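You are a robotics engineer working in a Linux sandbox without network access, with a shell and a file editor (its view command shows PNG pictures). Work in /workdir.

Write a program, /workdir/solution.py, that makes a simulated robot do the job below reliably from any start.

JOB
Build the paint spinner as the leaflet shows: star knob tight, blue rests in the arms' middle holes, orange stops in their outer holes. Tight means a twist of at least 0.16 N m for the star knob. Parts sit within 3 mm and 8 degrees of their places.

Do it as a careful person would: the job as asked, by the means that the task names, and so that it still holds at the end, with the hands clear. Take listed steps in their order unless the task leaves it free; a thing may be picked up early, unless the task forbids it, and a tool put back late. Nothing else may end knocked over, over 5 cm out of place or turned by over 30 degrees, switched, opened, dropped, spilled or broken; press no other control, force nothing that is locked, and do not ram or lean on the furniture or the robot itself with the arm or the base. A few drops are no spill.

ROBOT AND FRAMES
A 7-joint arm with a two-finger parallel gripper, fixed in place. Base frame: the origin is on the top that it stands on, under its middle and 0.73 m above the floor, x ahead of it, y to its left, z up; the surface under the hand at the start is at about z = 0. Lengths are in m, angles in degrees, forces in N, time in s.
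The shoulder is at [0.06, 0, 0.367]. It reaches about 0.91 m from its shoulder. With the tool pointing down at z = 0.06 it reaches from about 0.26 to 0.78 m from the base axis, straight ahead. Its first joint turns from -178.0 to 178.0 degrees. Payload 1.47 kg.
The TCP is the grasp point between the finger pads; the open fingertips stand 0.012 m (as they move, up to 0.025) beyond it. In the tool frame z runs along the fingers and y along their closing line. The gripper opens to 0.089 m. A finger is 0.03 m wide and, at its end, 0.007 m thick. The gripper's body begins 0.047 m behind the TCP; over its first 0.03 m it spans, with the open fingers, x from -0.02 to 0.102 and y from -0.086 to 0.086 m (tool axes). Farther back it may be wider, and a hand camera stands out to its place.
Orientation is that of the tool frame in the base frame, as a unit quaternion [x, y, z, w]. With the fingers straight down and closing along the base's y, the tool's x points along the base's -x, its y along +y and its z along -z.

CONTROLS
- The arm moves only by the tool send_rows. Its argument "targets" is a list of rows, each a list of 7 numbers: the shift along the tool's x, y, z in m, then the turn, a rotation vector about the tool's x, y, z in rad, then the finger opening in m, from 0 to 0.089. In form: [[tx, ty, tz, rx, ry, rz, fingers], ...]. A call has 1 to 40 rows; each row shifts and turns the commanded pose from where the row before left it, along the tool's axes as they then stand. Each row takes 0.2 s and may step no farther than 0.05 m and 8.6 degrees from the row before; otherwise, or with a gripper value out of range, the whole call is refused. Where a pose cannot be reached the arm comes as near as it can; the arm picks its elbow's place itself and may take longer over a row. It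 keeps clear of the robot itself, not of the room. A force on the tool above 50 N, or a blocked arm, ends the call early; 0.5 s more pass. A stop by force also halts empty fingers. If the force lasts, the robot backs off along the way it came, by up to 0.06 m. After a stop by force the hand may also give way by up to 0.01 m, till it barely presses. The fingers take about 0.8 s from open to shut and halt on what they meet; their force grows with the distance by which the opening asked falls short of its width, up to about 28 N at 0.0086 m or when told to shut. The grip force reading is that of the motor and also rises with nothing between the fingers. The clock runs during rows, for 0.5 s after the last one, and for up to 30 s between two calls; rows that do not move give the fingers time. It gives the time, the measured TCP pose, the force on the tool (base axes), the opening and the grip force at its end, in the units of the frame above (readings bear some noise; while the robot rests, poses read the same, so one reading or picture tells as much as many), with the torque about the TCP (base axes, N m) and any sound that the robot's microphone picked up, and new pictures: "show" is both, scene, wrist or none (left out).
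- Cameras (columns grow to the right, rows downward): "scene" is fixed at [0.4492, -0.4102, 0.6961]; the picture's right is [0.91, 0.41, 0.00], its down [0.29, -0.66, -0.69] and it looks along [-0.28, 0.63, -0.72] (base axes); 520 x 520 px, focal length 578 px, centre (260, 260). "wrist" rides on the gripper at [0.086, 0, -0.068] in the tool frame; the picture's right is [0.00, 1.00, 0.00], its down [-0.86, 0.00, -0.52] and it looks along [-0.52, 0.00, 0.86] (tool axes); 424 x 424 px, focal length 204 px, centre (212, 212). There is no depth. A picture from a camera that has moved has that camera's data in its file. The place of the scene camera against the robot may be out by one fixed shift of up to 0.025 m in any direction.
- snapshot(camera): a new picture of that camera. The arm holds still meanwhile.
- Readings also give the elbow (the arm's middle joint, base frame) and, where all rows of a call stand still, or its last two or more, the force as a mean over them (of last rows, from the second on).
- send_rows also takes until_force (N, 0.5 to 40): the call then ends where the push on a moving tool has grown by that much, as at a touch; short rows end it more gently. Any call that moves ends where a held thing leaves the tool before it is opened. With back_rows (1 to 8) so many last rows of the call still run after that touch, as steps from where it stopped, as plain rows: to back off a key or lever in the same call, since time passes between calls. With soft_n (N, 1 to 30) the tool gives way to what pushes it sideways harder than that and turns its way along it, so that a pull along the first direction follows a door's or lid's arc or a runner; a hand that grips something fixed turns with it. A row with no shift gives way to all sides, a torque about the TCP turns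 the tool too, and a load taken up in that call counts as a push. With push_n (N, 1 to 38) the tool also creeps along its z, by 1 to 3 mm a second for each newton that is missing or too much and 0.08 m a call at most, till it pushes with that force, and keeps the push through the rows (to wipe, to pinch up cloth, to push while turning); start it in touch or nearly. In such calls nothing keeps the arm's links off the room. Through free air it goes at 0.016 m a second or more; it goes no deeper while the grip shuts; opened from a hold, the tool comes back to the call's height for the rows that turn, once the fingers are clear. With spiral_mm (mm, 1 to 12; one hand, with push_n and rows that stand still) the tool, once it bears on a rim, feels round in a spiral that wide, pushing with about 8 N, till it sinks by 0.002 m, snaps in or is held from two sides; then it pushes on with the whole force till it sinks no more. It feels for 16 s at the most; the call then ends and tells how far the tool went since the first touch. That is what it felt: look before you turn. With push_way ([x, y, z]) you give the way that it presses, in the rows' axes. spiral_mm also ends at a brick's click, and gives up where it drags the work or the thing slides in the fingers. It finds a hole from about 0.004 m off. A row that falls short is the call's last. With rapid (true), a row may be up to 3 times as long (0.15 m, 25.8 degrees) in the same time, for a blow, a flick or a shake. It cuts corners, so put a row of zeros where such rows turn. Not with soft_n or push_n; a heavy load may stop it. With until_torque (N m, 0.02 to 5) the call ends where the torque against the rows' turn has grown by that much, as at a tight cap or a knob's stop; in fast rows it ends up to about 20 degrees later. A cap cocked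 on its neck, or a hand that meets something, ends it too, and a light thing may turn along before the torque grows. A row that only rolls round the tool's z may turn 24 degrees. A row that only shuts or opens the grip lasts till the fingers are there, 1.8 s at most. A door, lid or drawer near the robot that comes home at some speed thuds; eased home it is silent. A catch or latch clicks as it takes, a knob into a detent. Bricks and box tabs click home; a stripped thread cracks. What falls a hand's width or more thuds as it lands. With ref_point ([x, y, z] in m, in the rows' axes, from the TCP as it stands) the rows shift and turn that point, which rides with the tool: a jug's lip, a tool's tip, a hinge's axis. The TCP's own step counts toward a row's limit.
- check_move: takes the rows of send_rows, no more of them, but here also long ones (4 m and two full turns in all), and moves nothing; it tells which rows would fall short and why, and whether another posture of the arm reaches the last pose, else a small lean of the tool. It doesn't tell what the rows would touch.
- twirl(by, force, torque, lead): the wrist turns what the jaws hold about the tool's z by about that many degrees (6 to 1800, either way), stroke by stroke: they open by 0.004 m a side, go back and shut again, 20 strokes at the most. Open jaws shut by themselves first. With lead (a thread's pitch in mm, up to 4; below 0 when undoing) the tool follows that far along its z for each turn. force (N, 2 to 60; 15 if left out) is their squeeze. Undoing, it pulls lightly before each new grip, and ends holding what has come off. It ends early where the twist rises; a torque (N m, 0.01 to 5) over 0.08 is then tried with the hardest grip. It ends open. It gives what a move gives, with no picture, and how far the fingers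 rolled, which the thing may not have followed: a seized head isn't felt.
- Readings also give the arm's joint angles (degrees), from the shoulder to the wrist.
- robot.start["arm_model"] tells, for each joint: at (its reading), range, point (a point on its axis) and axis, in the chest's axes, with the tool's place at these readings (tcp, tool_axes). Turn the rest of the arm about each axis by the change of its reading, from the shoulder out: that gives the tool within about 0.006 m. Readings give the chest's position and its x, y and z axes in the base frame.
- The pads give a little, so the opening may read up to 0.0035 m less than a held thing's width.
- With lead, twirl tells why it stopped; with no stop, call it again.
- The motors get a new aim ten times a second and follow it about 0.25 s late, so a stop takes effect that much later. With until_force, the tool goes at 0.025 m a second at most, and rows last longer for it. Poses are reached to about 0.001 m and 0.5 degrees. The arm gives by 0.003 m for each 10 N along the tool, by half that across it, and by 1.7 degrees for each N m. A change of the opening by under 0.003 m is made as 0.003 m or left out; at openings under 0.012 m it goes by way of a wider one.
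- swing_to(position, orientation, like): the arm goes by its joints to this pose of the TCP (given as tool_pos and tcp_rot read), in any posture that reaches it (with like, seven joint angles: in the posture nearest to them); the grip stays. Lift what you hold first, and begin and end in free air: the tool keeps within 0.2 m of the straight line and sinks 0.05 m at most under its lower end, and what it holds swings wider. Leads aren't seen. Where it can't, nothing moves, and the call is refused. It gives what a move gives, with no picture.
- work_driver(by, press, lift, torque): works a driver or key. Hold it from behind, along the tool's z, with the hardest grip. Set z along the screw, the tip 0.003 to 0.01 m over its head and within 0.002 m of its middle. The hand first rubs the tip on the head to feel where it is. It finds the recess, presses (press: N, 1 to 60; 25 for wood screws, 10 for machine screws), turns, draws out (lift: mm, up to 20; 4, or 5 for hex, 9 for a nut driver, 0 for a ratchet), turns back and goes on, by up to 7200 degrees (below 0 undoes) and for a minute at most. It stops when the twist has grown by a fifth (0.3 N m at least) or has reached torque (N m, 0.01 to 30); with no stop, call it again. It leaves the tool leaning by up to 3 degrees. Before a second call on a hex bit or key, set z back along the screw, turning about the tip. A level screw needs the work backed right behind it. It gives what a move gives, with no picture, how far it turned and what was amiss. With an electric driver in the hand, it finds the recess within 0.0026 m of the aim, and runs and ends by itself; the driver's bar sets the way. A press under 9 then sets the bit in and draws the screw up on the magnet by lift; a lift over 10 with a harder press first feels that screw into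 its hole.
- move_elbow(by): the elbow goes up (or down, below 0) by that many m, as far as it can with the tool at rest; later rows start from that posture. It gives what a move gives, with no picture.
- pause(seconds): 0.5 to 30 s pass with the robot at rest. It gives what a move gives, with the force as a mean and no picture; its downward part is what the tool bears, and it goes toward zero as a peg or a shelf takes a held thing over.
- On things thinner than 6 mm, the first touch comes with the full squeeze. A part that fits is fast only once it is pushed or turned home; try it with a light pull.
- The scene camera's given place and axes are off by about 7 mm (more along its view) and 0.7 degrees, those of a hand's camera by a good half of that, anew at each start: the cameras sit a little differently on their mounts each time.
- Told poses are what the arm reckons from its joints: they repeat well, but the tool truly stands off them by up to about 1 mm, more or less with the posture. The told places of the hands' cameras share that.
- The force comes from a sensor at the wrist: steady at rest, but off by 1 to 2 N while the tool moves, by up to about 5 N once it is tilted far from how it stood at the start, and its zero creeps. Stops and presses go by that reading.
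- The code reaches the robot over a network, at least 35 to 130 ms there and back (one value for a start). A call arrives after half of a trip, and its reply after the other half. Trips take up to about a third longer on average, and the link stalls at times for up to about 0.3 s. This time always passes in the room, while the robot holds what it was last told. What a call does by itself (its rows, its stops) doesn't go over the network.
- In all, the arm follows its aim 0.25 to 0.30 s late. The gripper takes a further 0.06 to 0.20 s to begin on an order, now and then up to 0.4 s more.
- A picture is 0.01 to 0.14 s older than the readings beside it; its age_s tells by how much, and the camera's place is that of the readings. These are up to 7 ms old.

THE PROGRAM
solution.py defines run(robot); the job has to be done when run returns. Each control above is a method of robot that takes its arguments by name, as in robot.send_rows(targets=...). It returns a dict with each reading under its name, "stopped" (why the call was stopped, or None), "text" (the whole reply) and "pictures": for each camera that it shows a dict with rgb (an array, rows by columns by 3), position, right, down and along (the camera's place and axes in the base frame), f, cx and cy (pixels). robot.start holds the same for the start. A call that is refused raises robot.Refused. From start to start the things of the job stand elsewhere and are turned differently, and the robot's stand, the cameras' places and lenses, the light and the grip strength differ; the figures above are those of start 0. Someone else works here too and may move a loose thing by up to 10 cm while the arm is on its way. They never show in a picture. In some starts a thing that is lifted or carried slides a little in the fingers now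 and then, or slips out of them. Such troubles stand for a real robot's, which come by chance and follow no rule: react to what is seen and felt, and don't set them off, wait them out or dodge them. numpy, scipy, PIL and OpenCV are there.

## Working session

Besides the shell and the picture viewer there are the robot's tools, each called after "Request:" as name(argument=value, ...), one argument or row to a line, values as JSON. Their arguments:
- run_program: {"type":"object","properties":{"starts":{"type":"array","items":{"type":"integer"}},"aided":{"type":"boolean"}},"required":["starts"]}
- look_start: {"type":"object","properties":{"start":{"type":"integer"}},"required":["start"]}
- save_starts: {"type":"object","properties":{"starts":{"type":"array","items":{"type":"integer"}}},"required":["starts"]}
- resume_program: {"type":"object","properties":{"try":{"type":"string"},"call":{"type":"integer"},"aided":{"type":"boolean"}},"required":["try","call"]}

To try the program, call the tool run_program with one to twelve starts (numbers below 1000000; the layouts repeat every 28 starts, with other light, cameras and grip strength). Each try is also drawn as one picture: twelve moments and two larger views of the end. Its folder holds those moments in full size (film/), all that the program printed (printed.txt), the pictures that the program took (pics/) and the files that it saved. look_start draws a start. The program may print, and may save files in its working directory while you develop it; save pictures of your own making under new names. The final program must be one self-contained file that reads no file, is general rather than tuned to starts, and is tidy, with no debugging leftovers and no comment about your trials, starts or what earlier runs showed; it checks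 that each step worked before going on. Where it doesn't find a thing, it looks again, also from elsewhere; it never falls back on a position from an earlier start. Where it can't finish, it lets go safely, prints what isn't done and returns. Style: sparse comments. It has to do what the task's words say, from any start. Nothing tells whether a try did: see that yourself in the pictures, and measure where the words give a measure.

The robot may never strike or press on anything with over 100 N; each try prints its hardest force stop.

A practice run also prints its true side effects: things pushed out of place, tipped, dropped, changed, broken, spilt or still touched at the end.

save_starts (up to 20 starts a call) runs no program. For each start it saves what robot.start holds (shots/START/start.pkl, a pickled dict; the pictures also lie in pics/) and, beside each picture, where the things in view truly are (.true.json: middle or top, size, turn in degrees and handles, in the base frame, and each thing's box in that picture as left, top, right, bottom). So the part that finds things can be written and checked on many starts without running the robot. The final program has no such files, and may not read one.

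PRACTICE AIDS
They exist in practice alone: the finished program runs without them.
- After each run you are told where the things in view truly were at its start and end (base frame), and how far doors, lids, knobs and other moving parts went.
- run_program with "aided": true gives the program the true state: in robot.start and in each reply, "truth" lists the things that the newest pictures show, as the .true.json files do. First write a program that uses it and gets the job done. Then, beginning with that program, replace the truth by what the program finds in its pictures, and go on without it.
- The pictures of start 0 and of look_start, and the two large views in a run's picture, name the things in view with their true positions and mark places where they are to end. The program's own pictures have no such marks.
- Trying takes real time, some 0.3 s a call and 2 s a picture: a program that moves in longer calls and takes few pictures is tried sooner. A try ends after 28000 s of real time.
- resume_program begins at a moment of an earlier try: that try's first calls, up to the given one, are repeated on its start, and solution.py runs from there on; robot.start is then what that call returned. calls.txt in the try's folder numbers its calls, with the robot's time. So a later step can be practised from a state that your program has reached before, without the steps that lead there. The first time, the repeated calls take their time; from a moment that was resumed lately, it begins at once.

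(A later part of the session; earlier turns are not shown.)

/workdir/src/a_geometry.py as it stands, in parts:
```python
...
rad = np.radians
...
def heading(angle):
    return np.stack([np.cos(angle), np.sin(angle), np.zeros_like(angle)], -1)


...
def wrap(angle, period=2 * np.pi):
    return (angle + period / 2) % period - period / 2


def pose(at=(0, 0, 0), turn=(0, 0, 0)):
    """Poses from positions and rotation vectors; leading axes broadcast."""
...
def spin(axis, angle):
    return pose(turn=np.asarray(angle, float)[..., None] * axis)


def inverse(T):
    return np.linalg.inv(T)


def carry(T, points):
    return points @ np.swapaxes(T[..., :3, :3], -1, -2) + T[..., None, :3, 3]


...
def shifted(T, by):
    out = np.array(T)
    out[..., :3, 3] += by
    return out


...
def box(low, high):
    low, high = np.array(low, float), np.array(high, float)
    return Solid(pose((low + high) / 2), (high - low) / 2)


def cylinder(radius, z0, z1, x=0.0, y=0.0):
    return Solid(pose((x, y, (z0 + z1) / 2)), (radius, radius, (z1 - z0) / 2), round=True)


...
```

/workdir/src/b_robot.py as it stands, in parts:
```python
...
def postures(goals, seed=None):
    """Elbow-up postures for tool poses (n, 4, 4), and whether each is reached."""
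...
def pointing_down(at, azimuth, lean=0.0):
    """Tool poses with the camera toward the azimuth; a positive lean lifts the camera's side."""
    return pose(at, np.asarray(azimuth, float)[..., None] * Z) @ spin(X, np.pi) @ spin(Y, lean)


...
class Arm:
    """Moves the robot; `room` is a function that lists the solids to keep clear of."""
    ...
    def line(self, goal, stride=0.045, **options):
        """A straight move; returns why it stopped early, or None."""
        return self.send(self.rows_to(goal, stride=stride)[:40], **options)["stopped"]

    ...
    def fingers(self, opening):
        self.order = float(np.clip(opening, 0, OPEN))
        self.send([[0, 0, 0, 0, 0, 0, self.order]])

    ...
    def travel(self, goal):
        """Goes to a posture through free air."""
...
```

```bash
cd /workdir && ls && cat src/a_geometry.py
```

```text
dev
pics
runs
shots
solution.py
src
start0
"""Builds the paint spinner: bearing, hub, two arms, star knob, four rests, four stops.

Lengths are in metres, poses are 4x4 matrices in the base frame. A part's own z is its
axis and points up once it is mounted; its origin lies in its underside.
"""
import heapq
import itertools

import cv2
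import numpy as np
from scipy.optimize import least_squares
from scipy.spatial.transform import Rotation

X, Y, Z = np.eye(3)
rad = np.radians


class Trouble(Exception):
    """A step did not work; it may be tried again."""


# ---------------------------------------------------------------- geometry

def norm(v):
    return np.linalg.norm(v, axis=-1)


def unit(v):
    return v / np.maximum(norm(v), 1e-12)[..., None]


def heading(angle):
    return np.stack([np.cos(angle), np.sin(angle), np.zeros_like(angle)], -1)


def bearing_of(v):
    return np.arctan2(v[..., 1], v[..., 0])


def wrap(angle, period=2 * np.pi):
    return (angle + period / 2) % period - period / 2


def pose(at=(0, 0, 0), turn=(0, 0, 0)):
    """Poses from positions and rotation vectors; leading axes broadcast."""
    at, turn = np.broadcast_arrays(np.asarray(at, float), np.asarray(turn, float))
    out = np.zeros(at.shape[:-1] + (4, 4))
    out[..., :3, :3] = Rotation.from_rotvec(turn.reshape(-1, 3).copy()).as_matrix().reshape(at.shape + (3,))
    out[..., :3, 3] = at
    out[..., 3, 3] = 1
    return out


def spin(axis, angle):
    return pose(turn=np.asarray(angle, float)[..., None] * axis)


def inverse(T):
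    return np.linalg.inv(T)


def carry(T, points):
    return points @ np.swapaxes(T[..., :3, :3], -1, -2) + T[..., None, :3, 3]


def turn_of(T):
    return Rotation.from_matrix(T[..., :3, :3]).as_rotvec()


def tilt_of(T):
    return np.arccos(np.clip(T[..., 2, 2], -1, 1))


def shifted(T, by):
    out = np.array(T)
    out[..., :3, 3] += by
    return out


class Solid:
    """A box, or a cylinder about its own z, given by its middle and half sizes."""

    def __init__(self, T, half, round=False):
        self.T, self.half, self.round = T, np.array(half, float), round

    def moved(self, T):
        return Solid(T @ self.T, self.half, self.round)

    def local(self, points):
        return (points - self.T[:3, 3]) @ self.T[:3, :3]

    def distance(self, points):
        p = self.local(points)
        if self.round:
            d = np.stack([np.hypot(p[..., 0], p[..., 1]) - self.half[0], np.abs(p[..., 2]) - self.half[2]], -1)
        else:
            d = np.abs(p) - self.half
        return norm(np.maximum(d, 0)) + np.minimum(d.max(-1), 0)

    def hides(self, points, eye, grow=0.0):
        """Whether the solid stands between each point and the eye."""
        p, half = self.local(points), self.half + grow
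        d = self.local(eye) - p + 1e-12
        a, b = (-half - p) / d, (half - p) / d
        near, far = np.minimum(a, b), np.maximum(a, b)
        if self.round:
            dd = d[..., 0] ** 2 + d[..., 1] ** 2
            mid = -(p[..., 0] * d[..., 0] + p[..., 1] * d[..., 1]) / dd
            chord = mid ** 2 - (p[..., 0] ** 2 + p[..., 1] ** 2 - half[0] ** 2) / dd
            span = np.sign(chord) * np.sqrt(np.abs(chord))
            near, far = np.maximum(near[..., 2], mid - span), np.minimum(far[..., 2], mid + span)
        else:
            near, far = near.max(-1), far.min(-1)
        return np.maximum(near, 0) < np.minimum(far, 1)


def box(low, high):
    low, high = np.array(low, float), np.array(high, float)
    return Solid(pose((low + high) / 2), (high - low) / 2)


def cylinder(radius, z0, z1, x=0.0, y=0.0):
    return Solid(pose((x, y, (z0 + z1) / 2)), (radius, radius, (z1 - z0) / 2), round=True)


def balls(start, end, radius, count):
    return np.c_[np.linspace(start, end, count), np.broadcast_to(radius, count)]


def clearance(spheres, solids):
    """Least gap of each set of spheres (..., n, 4) to the solids."""
    gap = np.full(spheres.shape[:-1], 1.0)
    if spheres.size:
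        flat = spheres.reshape(-1, 4)
        low, high = flat[:, :3].min(0), flat[:, :3].max(0)
        for solid in solids:
            middle = solid.T[:3, 3]
            if norm(middle - np.clip(middle, low, high)) < norm(solid.half) + 0.12:
                gap = np.minimum(gap, solid.distance(spheres[..., :3]) - spheres[..., 3])
    return gap.min(-1, initial=1.0)


def carry_balls(T, spheres):
    points = carry(T, spheres[:, :3])
    return np.concatenate([points, np.broadcast_to(spheres[:, 3:], points.shape[:-1] + (1,))], -1)
```

```bash
cd /workdir && cat src/b_robot.py
```

```text
# ---------------------------------------------------------------- the robot's own shape

JOINT_POINTS = np.array([[0.06, 0, 0.367], [0.06, 0, 0.367], [0.06, 0, 0.66], [0.1125, 0, 0.66],
                         [0.035, 0, 1.0025], [0.035, 0, 1.0025], [-0.041, 0, 1.0995]])
JOINT_AXES = (2, 1, 2, 1, 2, 1, 2)
JOINT_LOW = rad([-170, -112, -170, 30, -170, -90, -168])
JOINT_HIGH = rad([170, 114, 170, 179.5, 170, 125, 168])
FLANGE_TO_TCP = pose((0, 0, 0.1498), Z * np.pi)
SHOULDER = JOINT_POINTS[0] * (1, 1, 0)
LINKS = {2: balls((0, 0, -0.1), (0.045, 0, 0), 0.062, 3),
         4: np.r_[balls((0, 0, -0.27), (0, 0, -0.07), 0.052, 5), [[0, 0, 0, 0.058]]],
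         6: balls((0, 0, -0.11), (0, 0, 0), 0.042, 4)}
PLATE = box((-0.132, -0.13, 0.064), (0.149, 0.222, 0.101))
STAND = [PLATE, cylinder(0.135, 0, 0.07), cylinder(0.064, 0.1, 0.42, x=0.06), cylinder(0.03, 0.1, 1.2, -0.092, 0.17)]
TABLE = box((-2, -2, -1), (2, 2, 0))
CAMERA = pose((0.086, 0, -0.068), Y * rad(-31.1)) @ spin(Z, np.pi / 2)
OPEN = 0.088


def fingertip(opening):
    """How far the fingertips stand beyond the TCP; they swing forward as they close."""
    return np.sqrt(0.055 ** 2 - (opening / 2 - 0.009) ** 2) - 0.030


def finger_balls(opening):
    tip, parts = fingertip(opening), []
    for side in (-1, 1):
        for back, radius in ((0.0035, 0.0035), (0.011, 0.004), (0.021, 0.006), (0.033, 0.007)):
            y, x = side * (opening / 2 + radius), 0.0155 - radius
            parts.append(balls((-x, y, tip - back), (x, y, tip - back), radius, 4 if back < 0.02 else 3))
    return np.concatenate(parts)


def hand_balls(opening):
    tip = fingertip(opening)
    parts = [balls((0, 0, -0.125), (0, 0, -0.1), (0.045, 0.036), 2),
             balls((-0.042, 0, -0.125), (-0.042, 0, -0.105), 0.02, 2),
             balls((0.05, 0, -0.125), (0.07, 0, -0.1), 0.012, 2), [[0.09, 0, -0.077, 0.025]]]
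    for side in (-1, 1):
        parts += [balls((0, side * 0.029, -0.105), (0, side * 0.029, -0.072), (0.03, 0.026), 2),
                  balls((0, side * (opening / 2 + 0.012), tip - 0.046), (0, side * (opening / 2 + 0.027), tip - 0.064),
                        (0.012, 0.015), 2),
                  [[0, side * (opening / 4 + 0.042), tip - 0.085, 0.013]]]
    return np.concatenate(parts)


def hand_solids(opening):
    tip, solids = fingertip(opening), [box((-0.024, -0.056, -0.15), (0.024, 0.056, -0.047))]
    for side in (-1, 1):
        for wide, thick, ahead, behind in ((0.0155, 0.008, 0, 0.02), (0.0155, 0.014, 0.012, 0.042), (0.014, 0.04, 0.04, 0.08)):
            low, high = sorted((side * opening / 2, side * (opening / 2 + thick)))
            solids.append(box((-wide, low, tip - behind), (wide, high, tip - ahead)))
    return solids


def link_frames(q):
    """Frames of the seven links for postures (n, 7)."""
    frames, T = [], np.eye(4)
    cos, sin = np.cos(q), np.sin(q)
    for i, axis in enumerate(JOINT_AXES):
        step = np.tile(np.eye(4), (len(q), 1, 1))
        a, b = (0, 1) if axis == 2 else (2, 0)
        step[:, a, a] = step[:, b, b] = cos[:, i]
        step[:, b, a], step[:, a, b] = sin[:, i], -sin[:, i]
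        step[:, :3, 3] = JOINT_POINTS[i] - (JOINT_POINTS[i - 1] if i else 0)
        T = T @ step
        frames.append(T)
    return frames


def tool_pose(q):
    return link_frames(q)[-1] @ FLANGE_TO_TCP


def link_balls(q):
    frames = link_frames(q)
    return np.concatenate([carry_balls(frames[i], spheres) for i, spheres in LINKS.items()], 1)


def postures(goals, seed=None):
    """Elbow-up postures for tool poses (n, 4, 4), and whether each is reached."""
    if seed is None:
        swing = bearing_of(goals[:, :3, 3] - 0.25 * goals[:, :3, 2] - SHOULDER)
        q = np.tile([0, 0.2, 0, 2.3, 0, 0.7, 0], (len(goals), 1))
        q[:, 0] = swing
        q[:, 6] = wrap(swing - bearing_of(goals[:, :3, 1]) - np.pi / 2)
    else:
        q = np.array(np.broadcast_to(seed, (len(goals), 7)))
    rounds = 30 if seed is None else 12
    for k in range(rounds):
        frames = link_frames(q)
        T = frames[-1] @ FLANGE_TO_TCP
        miss = np.c_[goals[:, :3, 3] - T[:, :3, 3], 0.3 * turn_of(goals @ np.swapaxes(T, 1, 2))]
        axes = np.stack([f[:, :3, a] for f, a in zip(frames, JOINT_AXES)], 1)
        levers = T[:, None, :3, 3] - np.stack([f[:, :3, 3] for f in frames], 1)
        Jt = np.concatenate([np.cross(axes, levers), 0.3 * axes], 2)
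        J = np.swapaxes(Jt, 1, 2)
        pull = -q * (0, 0, 0.5, 0, 0.15, 0, 0) * (seed is None and k < rounds - 5)
        rest = miss[..., None] - J @ pull[..., None]
        step = pull + (Jt @ np.linalg.solve(J @ Jt + 1e-4 * np.eye(6), rest))[..., 0]
        q += step * np.minimum(1, 0.4 / (np.abs(step).max(1, keepdims=True) + 1e-9))
        if seed is None:
            q[:, 6] = wrap(q[:, 6])
        q[:, :6] = np.clip(q[:, :6], JOINT_LOW[:6], JOINT_HIGH[:6])
    return q, (norm(miss) < 5e-4) & (np.abs(q[:, 6]) < JOINT_HIGH[6])


def strain(q):
    """A cost that grows toward the joints' ends and with a twisted elbow or wrist."""
    near = np.maximum(0, 1 - np.minimum(q - JOINT_LOW, JOINT_HIGH - q) / rad([20, 20, 20, 6, 20, 20, 45]))
    return (near ** 2).sum(-1) + 0.4 * q[..., 2] ** 2 + 0.15 * q[..., 4] ** 2 + 0.03 * q[..., 6] ** 2


def pointing_down(at, azimuth, lean=0.0):
    """Tool poses with the camera toward the azimuth; a positive lean lifts the camera's side."""
    return pose(at, np.asarray(azimuth, float)[..., None] * Z) @ spin(X, np.pi) @ spin(Y, lean)


# ---------------------------------------------------------------- moving

class Arm:
    """Moves the robot; `room` is a function that lists the solids to keep clear of."""

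    def __init__(self, robot, room):
        self.robot, self.room = robot, room
        self.order = OPEN
        self.load = np.zeros((0, 4))
        self.note(robot.start)

    def note(self, reply):
        self.reply = reply
        self.T = pose(reply["tool_pos"], Rotation.from_quat(reply["tcp_rot"]).as_rotvec())
        self.q = rad(reply["joint angles"])
        self.opening = reply["width"]
        return reply

    def rows_to(self, goal, start=None, stride=0.045):
        start = self.T if start is None else start
        shift, turn = goal[:3, 3] - start[:3, 3], turn_of(inverse(start) @ goal)
        count = int(max(1, np.ceil(norm(shift) / stride), np.ceil(norm(turn) / rad(8))))
        return [[*((start @ pose(turn=turn * i / count))[:3, :3].T @ shift / count).tolist(),
                 *(turn / count).tolist(), self.order] for i in range(count)]

    def send(self, rows, **options):
        return self.note(self.robot.send_rows(targets=rows, **options))

    def line(self, goal, stride=0.045, **options):
        """A straight move; returns why it stopped early, or None."""
        return self.send(self.rows_to(goal, stride=stride)[:40], **options)["stopped"]

    def miss(self, goal):
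        return norm(goal[:3, 3] - self.T[:3, 3]) + 0.03 * norm(turn_of(inverse(self.T) @ goal))

    def can_follow(self, *goals):
        rows = [row for start, goal in zip((self.T,) + goals, goals) for row in self.rows_to(goal, start)]
        return "would fall short" not in self.robot.check_move(targets=rows[:40])["text"]

    def fingers(self, opening):
        self.order = float(np.clip(opening, 0, OPEN))
        self.send([[0, 0, 0, 0, 0, 0, self.order]])

    def gaps(self, q, opening=None, load=None, solids=None):
        """Least gap of arm, hand and load to the room, for each posture."""
        opening = self.opening if opening is None else opening
        solids = STAND + [TABLE] + (self.room() if solids is None else solids)
        hand = np.concatenate([finger_balls(opening), hand_balls(opening), self.load if load is None else load])
        return np.minimum(clearance(carry_balls(tool_pose(q), hand), solids), clearance(link_balls(q)[:, 3:], solids))

    def free_way(self, a, b, margin):
        count = int(np.abs(b - a).max() / rad(2.5)) + 2
        gaps = self.gaps(np.linspace(a, b, count))
        ramp = np.linspace(0, 0.003 * count, count)
        return np.all(gaps >= np.minimum(margin, np.minimum(gaps[0] + ramp, gaps[-1] + ramp[::-1])) - 0.002)

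    def route(self, goal, margin):
        """The shortest chain of clear joint moves from the present posture to the goal."""
        nodes = [self.q, goal]
        for q in (self.q, goal):
            T = tool_pose(q[None])[0]
            inward = unit((SHOULDER - T[:3, 3]) * (1, 1, 0))
            ways = np.array([Z * 0.05, Z * 0.12, Z * 0.22, Z * 0.12 + inward * 0.1, -T[:3, 2] * 0.08])
            above, reached = postures(shifted(np.tile(T, (len(ways), 1, 1)), ways), q)
            nodes += list(above[reached]) + [np.r_[q[0], rad([-18, 0, 125, 0, 74]), q[6]]]
        queue, done = [(0.0, [0])], set()
        while queue:
            cost, path = heapq.heappop(queue)
            if path[-1] in done or (len(path) > 1 and not self.free_way(nodes[path[-2]], nodes[path[-1]], margin)):
                continue
            if path[-1] == 1:
                return [nodes[i] for i in path[1:]]
            done.add(path[-1])
            for i in set(range(len(nodes))) - done:
                heapq.heappush(queue, (cost + 0.5 + norm(nodes[i] - nodes[path[-1]]), path + [i]))
        return None

    def travel(self, goal):
        """Goes to a posture through free air."""
        for q in self.route(goal, 0.025) or self.route(goal, 0.012) or [None]:
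            if q is None:
                raise Trouble("no clear way for the arm")
            T = tool_pose(q[None])[0]
            try:
                self.note(self.robot.swing_to(position=T[:3, 3].tolist(), like=np.degrees(q).tolist(),
                                              orientation=Rotation.from_matrix(T[:3, :3]).as_quat().tolist()))
            except self.robot.Refused as refusal:
                raise Trouble(f"the arm can't go there: {refusal}") from None
            if self.reply["stopped"] or self.miss(T) > 0.01:
                raise Trouble(f"the arm stopped on its way: {self.reply['stopped']}")
```

```bash
cd /workdir && cat dev/collect.py && cat dev/cal1.py && cat dev/sheet.py
```

```text
import pickle
def run(robot):
    truth={}
    def learn(r):
        cnt={}
        for t in r.get('truth',[]):
            if 'centre' not in t: continue
            key=next((k for k,v in truth.items() if v['name']==t['name'] and (t['name'] not in('spinner arm','blue canvas rest','orange canvas stop') or norm(np.array(v['centre'])-t['centre'])<0.012)),len(truth))
            truth[key]=t
    learn(robot.start)
    def room():
        out=[]
        for t in truth.values():
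            c=np.array(t['centre'])
            if 'corners' in t: out.append(cylinder(0.11,0,t['top_z'],c[0],c[1]))
            elif 'leaflet' in t['name']:
                T=pose((c[0],c[1],0),Z*rad(t['yaw']))
                out.append(box((-0.21,-0.01,0),(0.21,0.01,0.3)).moved(T@pose((0,-0.09,0),X*rad(-27))))
                out.append(box((-0.21,0.04,0),(0.21,0.1,0.26)).moved(T))
            else:
                s=np.array(t['size'])/2; s[2]=(t['foot_top_z'][1]-t['foot_top_z'][0])/2
                out.append(Solid(pose(c,Z*rad(t['yaw'])),s))
        return out
    arm=Arm(robot,room); shots=[dict(tag='start',pic=robot.start['pictures']['wrist'],T=arm.T,w=arm.opening,truth=robot.start['truth'])]
    def snap(tag):
        r=robot.snapshot(camera='wrist'); learn(r)
        shots.append(dict(tag=tag,pic=r['pictures']['wrist'],T=arm.T,w=arm.opening,truth=r['truth']))
    arm.line(shifted(arm.T,Z*(0.37-arm.T[2,3])))
    az=rad(np.arange(-75,106,30.))
    if arm.q[0]>0.3: az=az[::-1]
    for a in az:
        q,ok=postures(pointing_down(SHOULDER+0.39*heading(a)+Z*0.35,a,rad(20))[None])
        try: arm.travel(q[0]); snap('survey')
        except Trouble as e: print('survey',np.degrees(a),e)
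    def viewpoint(c,dist,seen):
        radial=bearing_of(c-SHOULDER)
        C=[]
        for a,lean,(u,v),d in itertools.product(rad(np.arange(-160,161,40.)),(0,-0.35,0.35),((0,-0.55),(0,-0.05),(-0.5,-0.4),(0.5,-0.4)),(dist,dist*1.3)):
            T=pointing_down((0,0,0),radial+a,lean); cam=T@CAMERA; ray=cam[:3,:3]@unit(np.array([u,v,1]))
            C.append((shifted(T,c-d*ray-cam[:3,3]),ray,d))
        T=np.array([x[0] for x in C]); rays=np.array([x[1] for x in C]); d=np.array([x[2] for x in C])
        q,ok=postures(T); ok&=(arm.gaps(q)>0.025)&(rays[:,2]<-0.7)
        eye=c-rays*d[:,None]
        for i in np.flatnonzero(ok):
            ok[i]=not PLATE.hides(c[None],eye[i],0.015)[0]
        cost=strain(q)+0.3*norm(q-arm.q)+3*(d/dist-1)
        if seen:
            ang=np.arccos(np.clip(rays@np.array(seen).T,-1,1)).min(1); cost+=6*np.maximum(0,rad(42)-ang)
        else: cost+=3*np.arccos(-rays[:,2])
        for i in np.argsort(np.where(ok,cost,1e9))[:min(4,ok.sum())]:
            try:
                arm.travel(q[i]); seen.append(rays[i]); return True
            except Trouble as e: print('view',c,e)
    order=[]; board=set()
    for k,t in truth.items():
        n=t['name']
        if 'canvas' in n and abs(t['foot_top_z'][0]-0.01)<0.0012 and t['tilt']==0:
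            if n in board: continue
            board.add(n)
        if any(w in n for w in('foot','bearing','hub','arm','knob','canvas')): order.append(k)
    order.sort(key=lambda k:bearing_of(np.array(truth[k]['centre'])-SHOULDER)*(1 if arm.q[0]<0 else -1))
    for k in order:
        seen=[]; n=truth[k]['name']
        for j in range(2 if 'canvas' in n and truth[k]['tilt']==0 or 'foot' in n else 3):
            if viewpoint(np.array(truth[k]['centre']),0.22 if 'arm' in n else 0.17,seen): snap(f'{k}:{n}')
    pickle.dump(dict(shots=shots,truth=truth,scene=robot.start['pictures']['scene']),open('data.pkl','wb'))
    print(len(shots),'shots')
exec(open('src/a_geometry.py').read()+open('src/b_robot.py').read())
import pickle,glob,time,sys
np.set_printoptions(precision=2,suppress=True,linewidth=200)
def told(pic):
    T=np.eye(4); T[:3]=np.c_[pic['right'],pic['down'],pic['along'],pic['position']]; return T
def holes(rgb):
    im=cv2.GaussianBlur(rgb.astype('f4'),(0,0),0.6)
    k=cv2.getStructuringElement(cv2.MORPH_ELLIPSE,(21,21))
    w=np.maximum(im[...,0]-0.6*im[...,2],0)
    top=cv2.morphologyEx(w,cv2.MORPH_CLOSE,k)
    depth=1-w/(top+3)
    n,lab,st,cen=cv2.connectedComponentsWithStats(((depth>0.4)&(top>15)).astype('u1'))
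    out=[]
    for i in range(1,n):
        x,y,ww,hh,a=st[i]
        if not(8<=a<=400) or x<4 or y<4 or x+ww>420 or y+hh>420: continue
        sl=np.s_[y-4:y+hh+4,x-4:x+ww+4]; m=(lab[sl]==i).astype('u1')
        mo=cv2.moments(m,True); det=(mo['mu20']/a+1/12)*(mo['mu02']/a+1/12)-(mo['mu11']/a)**2
        if a/(4*np.pi*np.sqrt(det))<0.93 or max(ww,hh)>2.2*min(ww,hh): continue
        d1=cv2.dilate(m,np.ones((3,3)));d2=cv2.dilate(d1,np.ones((3,3)));ring=im[sl][(d2>0)&(d1==0)]
        r,g,b=np.median(ring,0)
        if not(r>1.15*g and g>1.2*b and r<1.8*g) or np.percentile(ring[:,0],10)<0.75*r: continue
        level=np.median(w[sl][(d2>0)&(d1==0)])
        wt=np.clip((0.8-w[sl]/level)/0.35,0,1)*d1
        yy,xx=np.mgrid[sl]; out.append(((wt*xx).sum()/wt.sum()+0.5,(wt*yy).sum()/wt.sum()+0.5))
    return np.array(out).reshape(-1,2)
def calib(shots,verbose=True):
    obs=[];pts=[]
    for k,s in enumerate(shots):
        C=told(s['pic'])
        for uv in holes(s['pic']['rgb']):
            n=(uv-212)/s['pic']['f']; ray=C[:3,:3]@np.r_[n,1]
            if unit(ray)[2]>-0.6: continue
            t=(0.021-C[2,3])/ray[2]
            if t>0.34: continue
            p=C[:3,3]+t*ray
            j=next((j for j,q in enumerate(pts) if norm(np.mean(q,0)-p)<0.012),len(pts))
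            if j==len(pts): pts.append([])
            pts[j].append(p); obs.append((k,j,*n))
    keep=[j for j,p in enumerate(pts) if len(p)>=3]; obs=np.array([(k,keep.index(j),a,b) for k,j,a,b in obs if j in keep])
    P0=np.array([np.mean(pts[j],0) for j in keep]); Cs=np.array([told(s['pic']) for s in shots])[obs[:,0].astype(int)]; J=obs[:,1].astype(int)
    def res(x):
        C=Cs@pose(x[:3]*1e-3,rad(x[3:6])); P=P0+x[6:].reshape(-1,3)*1e-3
        l=np.einsum('nji,nj->ni',C[:,:3,:3],P[J]-C[:,:3,3])
        return np.r_[((l[:,:2]/l[:,2:]-obs[:,2:])*204).ravel(),x[:3]/4*0.3,x[3:6]/0.4*0.3]
    r=least_squares(res,np.zeros(6+P0.size),loss='soft_l1',f_scale=0.4)
    e=norm(r.fun[:-6].reshape(-1,2)); cov=np.linalg.inv(r.jac.T@r.jac)*0.3**2
    P=P0+r.x[6:].reshape(-1,3)*1e-3
    if verbose: print(len(obs),len(P),'views',len(set(obs[:,0])),'mount',r.x[:6],'sd',np.sqrt(np.diag(cov))[:6],'med err',np.median(e).round(2),'z',np.median(P[:,2]*1000).round(2))
    return pose(r.x[:3]*1e-3,rad(r.x[3:6])),P
if __name__=='__main__':
  M={}
  for f in sorted(glob.glob('runs/00[89]_start*/data.pkl')):
    d=pickle.load(open(f,'rb')); print(f[5:16],end=' ')
    M[f],P=calib(d['shots'])
    if 'start3/' in f:
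        print(P[np.lexsort((P[:,0],P[:,1].round(1)))]*1000)
        print(np.std([(inverse(s['T'])@told(s['pic']))[:3,3] for s in d['shots']],0)*1000)
  pickle.dump(M,open('dev/mounts.pkl','wb'))
import sys,pickle
from PIL import Image
d=pickle.load(open(sys.argv[1],'rb'))['shots']; idx=eval(sys.argv[2]); cols=int(sys.argv[3])
W=Image.new('RGB',(424*cols,340*((len(idx)+cols-1)//cols)))
for k,i in enumerate(idx): W.paste(Image.fromarray(d[i]['pic']['rgb'][:340]),(k%cols*424,k//cols*340))
W.save('pics/m.png'); print([(i,s['tag']) for i,s in enumerate(d)])
```

```bash
cd /workdir && python3 dev/sheet.py runs/009_start3/data.pkl "[0,1,2,3,4,5,6,7,8,9,10,11]" 4 && cat shots/3/pics/*wrist*.true.json | head -c 3000
```

```text
[(0, 'start'), (1, 'survey'), (2, 'survey'), (3, 'survey'), (4, 'survey'), (5, 'survey'), (6, 'survey'), (7, 'survey'), (8, '3:spinner arm'), (9, '3:spinner arm'), (10, '3:spinner arm'), (11, '4:spinner arm'), (12, '4:spinner arm'), (13, '4:spinner arm'), (14, '13:star knob'), (15, '13:star knob'), (16, '13:star knob'), (17, '2:spinner hub'), (18, '2:spinner hub'), (19, '2:spinner hub'), (20, '1:thrust bearing'), (21, '1:thrust bearing'), (22, '1:thrust bearing'), (23, '12:orange canvas stop'), (24, '12:orange canvas stop'), (25, '12:orange canvas stop'), (26, '0:spinner foot'), (27, '0:spinner foot'), (28, '6:blue canvas rest'), (29, '6:blue canvas rest'), (30, '9:orange canvas stop'), (31, '9:orange canvas stop'), (32, '5:blue canvas rest'), (33, '5:blue canvas rest'), (34, '5:blue canvas rest')]
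{"time_s": 0.0, "things": [{"name": "spinner foot", "centre": [0.29, -0.43, 0.043], "size": [0.16, 0.16, 0.086], "yaw": -90.0, "tilt": 0, "foot_top_z": [0.0, 0.086], "box": [131, 178, 210, 246]}, {"name": "thrust bearing", "centre": [0.217, -0.221, 0.013], "size": [0.034, 0.034, 0.01], "yaw": -94.0, "tilt": 0, "foot_top_z": [0.008, 0.018], "box": [269, 174, 289, 193]}, {"name": "spinner hub", "centre": [0.297, -0.224, 0.024], "size": [0.055, 0.055, 0.031], "yaw": -94.0, "tilt": 0, "foot_top_z": [0.008, 0.039], "box": [257, 207, 288, 237]}, {"name": "spinner arm", "centre": [0.316, -0.102, 0.015], "size": [0.25, 0.028, 0.014], "yaw": -4.0, "tilt": 0, "foot_top_z": [0.008, 0.022], "box": [310, 169, 364, 254]}, {"name": "spinner arm", "centre": [0.312, -0.158, 0.015], "size": [0.25, 0.028, 0.014], "yaw": -4.0, "tilt": 180, "foot_top_z": [0.008, 0.022], "box": [280, 167, 333, 271]}, {"name": "blue canvas rest", "centre": [0.087, -0.602, 0.011], "size": [0.022, 0.022, 0.034], "yaw": 84.0, "tilt": 90, "foot_top_z": [-0.004, 0.026], "box": [34, 92, 55, 118]}, {"name": "blue canvas rest", "centre": [0.25, -0.609, 0.027], "size": [0.022, 0.022, 0.034], "yaw": -97.0, "tilt": 0, "foot_top_z": [0.01, 0.044], "box": [63, 197, 80, 211]}, {"name": "blue canvas rest", "centre": [0.298, -0.615, 0.027], "size": [0.022, 0.022, 0.034], "yaw": -97.0, "tilt": 0, "foot_top_z": [0.01, 0.044], "box": [69, 218, 85, 231]}, {"name": "blue canvas rest", "centre": [0.346, -0.621, 0.027], "size": [0.022, 0.022, 0.034], "yaw": -97.0, "tilt": 0, "foot_top_z": [0.01, 0.044], "box": [75, 237, 89, 249]}, {"name": "orange canvas stop", "centre": [0.196, -0.653, 0.034], "size": [0.016, 0.016, 0.048], "yaw": -97.0, "tilt": 0, "foot_top_z": [0.01, 0.058], "box": [17, 171, 43, 188]}, {"name": "orange canvas stop",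 "centre": [0.244, -0.659, 0.034], "size": [0.016, 0.016, 0.048], "yaw": -97.0, "tilt": 0, "foot_top_z": [0.01, 0.058], "box": [28, 195, 51, 212]}, {"name": "orange canvas stop", "centre": [0.292, -0.665, 0.034], "size": [0.016, 0.016, 0.048], "yaw": -97.0, "tilt": 0, "foot_top_z": [0.01, 0.058], "box": [37, 217, 58, 234]}, {"name": "orange canvas stop", "centre": [0.408, -0.615, 0.008], "size": [0.016, 0.016, 0.048], "yaw": -92.0, "tilt": 90, "foot_top_z": [-0.003, 0.019], "box": [93, 249, 102, 264]}, {"name": "star knob", "centre": [0.404, -0.268, 0.02], "size": [0.035, 0.035, 0.024], "yaw": 59.0, "tilt": 0, "foot_top_z": [0.008, 0.033], "box": [237, 253, 255, 269]}, {"name": "spinner parts board", "centre": [0.311, -0.17, 0.004], "size": [0.19, 0.28, 0.008], "yaw": -94.0, "tilt": 0, "foot_top_z": [0.0, 0.008], "box": [243, 154, 369, 271]}, {"name": "peg board", "centre": [0.271, -0.637, 0.011], "size": [0.11, 0.206, 0.022], "yaw": -97.0, "tilt": 0, "foot_top_z": [0.0, 0.022], "box": [21, 153, 105, 248]}]}
```

View /workdir/pics/m.png

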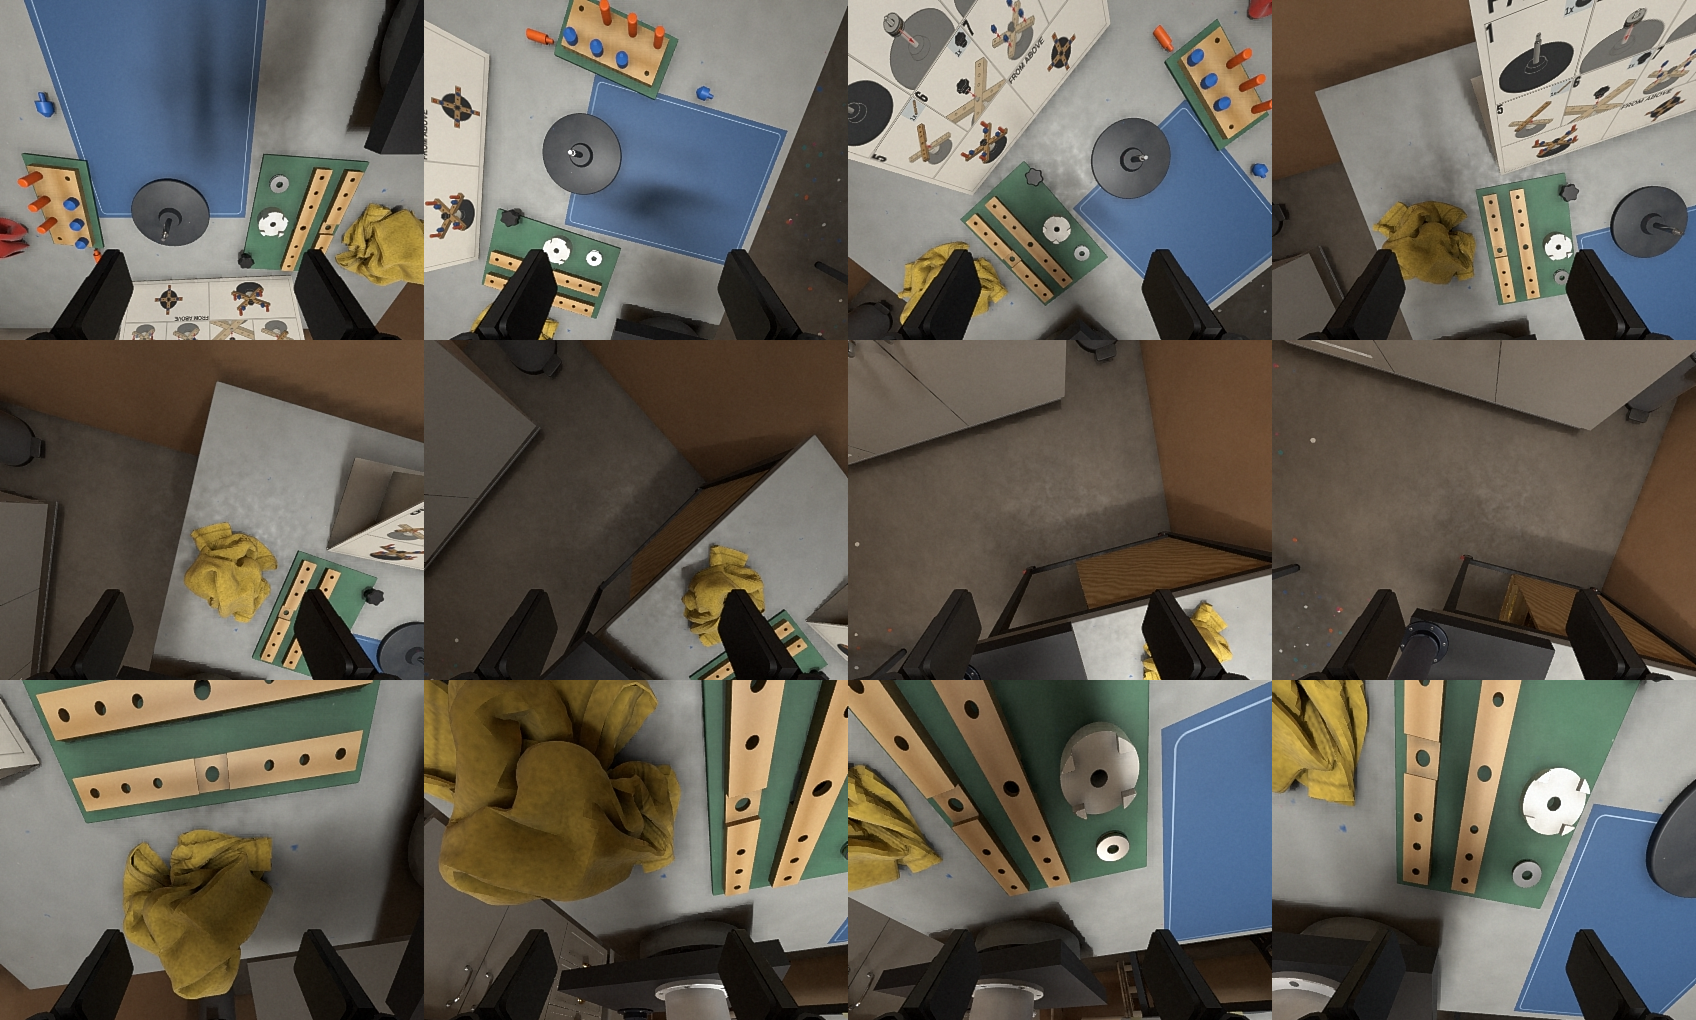

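View /workdir/start0/pics/000_scene.png

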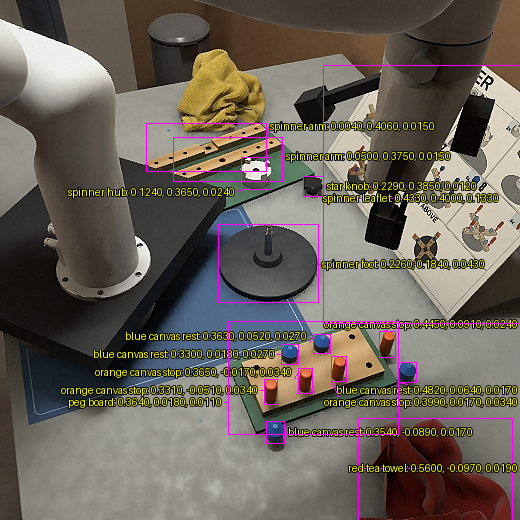

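```bash
cd /workdir && ls runs dev && tail -5 runs/007_start7/calls.txt | cut -c1-250 && ls runs/007_start7 | head -50 && python3 - <<'E'
import json
d=json.load(open('shots/7/pics/000_scene.true.json'))
for t in d['things']: print({k:v for k,v in t.items() if k not in('box','corners')})
E
```

```text
dev:
cal1.py
collect.py
e1.py
e2.py
e3.py
e4.py
mont.py
mounts.pkl
sheet.py
t1.py
t2.py
t3.py
t4.py
t5.py
xlib.py

runs:
002_start1
004_start7
005_start0
006_start7
007_start7
008_start16
008_start23
009_start0
009_start11
009_start13
009_start14
009_start17
009_start19
009_start2
009_start20
009_start22
009_start27
009_start3
009_start9
120 313.3 s twirl
121 313.4 s snapshot
122 313.5 s snapshot
123 314.5 s send_rows
124 314.7 s snapshot
arm_above.pkl
arm_done.pkl
arm_down.pkl
arm_held.pkl
arm_over.pkl
arm_pre.pkl
calls.txt
film
film.png
knob_above.pkl
knob_done.pkl
knob_down.pkl
knob_held.pkl
knob_over.pkl
knob_pre.pkl
pics
printed.txt
solution.py
tw0.pkl
tw1.pkl
tw2.pkl
tw3.pkl
{'name': 'spinner foot', 'centre': [0.29, 0.02, 0.043], 'size': [0.16, 0.16, 0.086], 'yaw': -90.0, 'tilt': 0, 'foot_top_z': [0.0, 0.086]}
{'name': 'thrust bearing', 'centre': [0.215, 0.202, 0.013], 'size': [0.034, 0.034, 0.01], 'yaw': -90.0, 'tilt': 0, 'foot_top_z': [0.008, 0.018]}
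{'name': 'spinner hub', 'centre': [0.295, 0.205, 0.024], 'size': [0.055, 0.055, 0.031], 'yaw': -90.0, 'tilt': 0, 'foot_top_z': [0.008, 0.039]}
{'name': 'spinner arm', 'centre': [0.305, 0.328, 0.015], 'size': [0.25, 0.028, 0.014], 'yaw': 0.0, 'tilt': 0, 'foot_top_z': [0.008, 0.022]}
{'name': 'spinner arm', 'centre': [0.305, 0.272, 0.015], 'size': [0.25, 0.028, 0.014], 'yaw': 0.0, 'tilt': 180, 'foot_top_z': [0.008, 0.022]}
{'name': 'blue canvas rest', 'centre': [0.156, -0.177, 0.011], 'size': [0.022, 0.022, 0.034], 'yaw': 70.0, 'tilt': 94, 'foot_top_z': [-0.002, 0.025]}
{'name': 'blue canvas rest', 'centre': [0.244, -0.17, 0.027], 'size': [0.022, 0.022, 0.034], 'yaw': -89.0, 'tilt': 0, 'foot_top_z': [0.01, 0.044]}
{'name': 'blue canvas rest', 'centre': [0.292, -0.169, 0.027], 'size': [0.022, 0.022, 0.034], 'yaw': -89.0, 'tilt': 0, 'foot_top_z': [0.01, 0.044]}
{'name': 'blue canvas rest', 'centre': [0.351, -0.14, 0.025], 'size': [0.022, 0.022, 0.034], 'yaw': 48.0, 'tilt': 0, 'foot_top_z': [0.008, 0.042]}
{'name': 'orange canvas stop', 'centre': [0.197, -0.221, 0.034], 'size': [0.016, 0.016, 0.048], 'yaw': -89.0, 'tilt': 0, 'foot_top_z': [0.01, 0.058]}
{'name': 'orange canvas stop', 'centre': [0.245, -0.22, 0.034], 'size': [0.016, 0.016, 0.048], 'yaw': -89.0, 'tilt': 0, 'foot_top_z': [0.01, 0.058]}
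{'name': 'orange canvas stop', 'centre': [0.293, -0.219, 0.034], 'size': [0.016, 0.016, 0.048], 'yaw': -89.0, 'tilt': 0, 'foot_top_z': [0.01, 0.058]}
{'name': 'orange canvas stop', 'centre': [0.341, -0.218, 0.034], 'size': [0.016, 0.016, 0.048], 'yaw': -89.0, 'tilt': 0, 'foot_top_z': [0.01, 0.058]}
{'name': 'star knob', 'centre': [0.443, 0.193, 0.02], 'size': [0.035, 0.035, 0.024], 'yaw': -111.0, 'tilt': 0, 'foot_top_z': [0.008, 0.033]}
{'name': 'spinner leaflet', 'centre': [0.609, -0.008, 0.133], 'size': [0.42, 0.193, 0.265], 'yaw': -89.0, 'tilt': 0, 'foot_top_z': [0.0, 0.265]}
{'name': 'peg board', 'centre': [0.268, -0.195, 0.011], 'size': [0.11, 0.206, 0.022], 'yaw': -89.0, 'tilt': 0, 'foot_top_z': [0.0, 0.022]}
```

```bash
cd /workdir && cat > dev/p1.py <<'E'
import pickle
def told(pic):
    T=np.eye(4); T[:3]=np.c_[pic['right'],pic['down'],pic['along'],pic['position']]; return T
def run(robot):
    arm=Arm(robot,lambda:[cylinder(0.13,0,0.125,0.29,0.02),box((0.5,-0.25,0),(0.7,0.25,0.27))])
    shots=[]
    def snap(tag):
        r=robot.snapshot(camera='wrist'); shots.append(dict(tag=tag,pic=r['pictures']['wrist'],T=arm.T,w=arm.opening,truth=r['truth'])); return r['truth']
    def go(T):
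        q,ok=postures(T[None]); assert ok[0]; arm.travel(q[0])
    arm.line(shifted(arm.T,Z*0.08))
    for az in (-0.8,0,0.8):
        go(pointing_down((0.33,0.02,0.24),az)); t=snap('rotor')
    for x in t:
        if 'spinner' in x['name']: print(x)
    a=[x for x in t if x['name']=='spinner arm'][0]; yaw=rad(a['yaw']); yaw=wrap(yaw,np.pi/2)
    hole=np.array([0.29,0.02,0.072])+0.11*heading(yaw); print('hole',hole)
    arm.fingers(0.035)
    g=np.array([0.293,-0.219,0.058-0.02+0.025]); az=rad(0)
    go(pointing_down(g+Z*0.05,az)); snap('pre'); arm.line(pointing_down(g,az)); snap('at'); arm.fingers(0); print('w',arm.opening); snap('grip')
    H=inverse(arm.T)@pose((0.293,-0.219,0.010))
    arm.line(shifted(arm.T,Z*0.03),stride=0.01);print(arm.reply['contact_force']); arm.line(shifted(arm.T,Z*0.12)); snap('held')
    P=lambda d:pose(hole+d,Z*yaw)@inverse(H)
    go(P(Z*0.04)); snap('over')
    for d in [(0,0),(1,0),(2,0),(3,0),(-1,0),(-2,0),(-3,0),(0,1),(0,2),(0,3),(0,-1),(0,-2),(0,-3)]:
        off=carry(spin(Z,yaw),np.array([[d[0],d[1],0]])*1e-3)[0]
        arm.line(P(off+Z*0.004)); arm.line(P(off+Z*0.004)); snap(f'above{d}')
        st=arm.line(P(off-Z*0.014),stride=0.003,until_force=2.5)
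        t=snap(f'down{d}')
        print(d,'z %.1f'%(((arm.T@H)[2,3]-0.072)*1000),arm.reply['contact_force'],arm.reply['ft_torque'],[(x['centre'],x['yaw'],x['tilt']) for x in t if x['name']=='spinner arm' or x['name'].startswith('orange') and x['centre'][2]>0.06])
        arm.line(shifted(arm.T,Z*(0.076-(arm.T@H)[2,3])))
    pickle.dump(dict(shots=shots),open('data.pkl','wb'))
E
cat src/a_geometry.py src/b_robot.py dev/p1.py > solution.py
```

```text
(no output)
```

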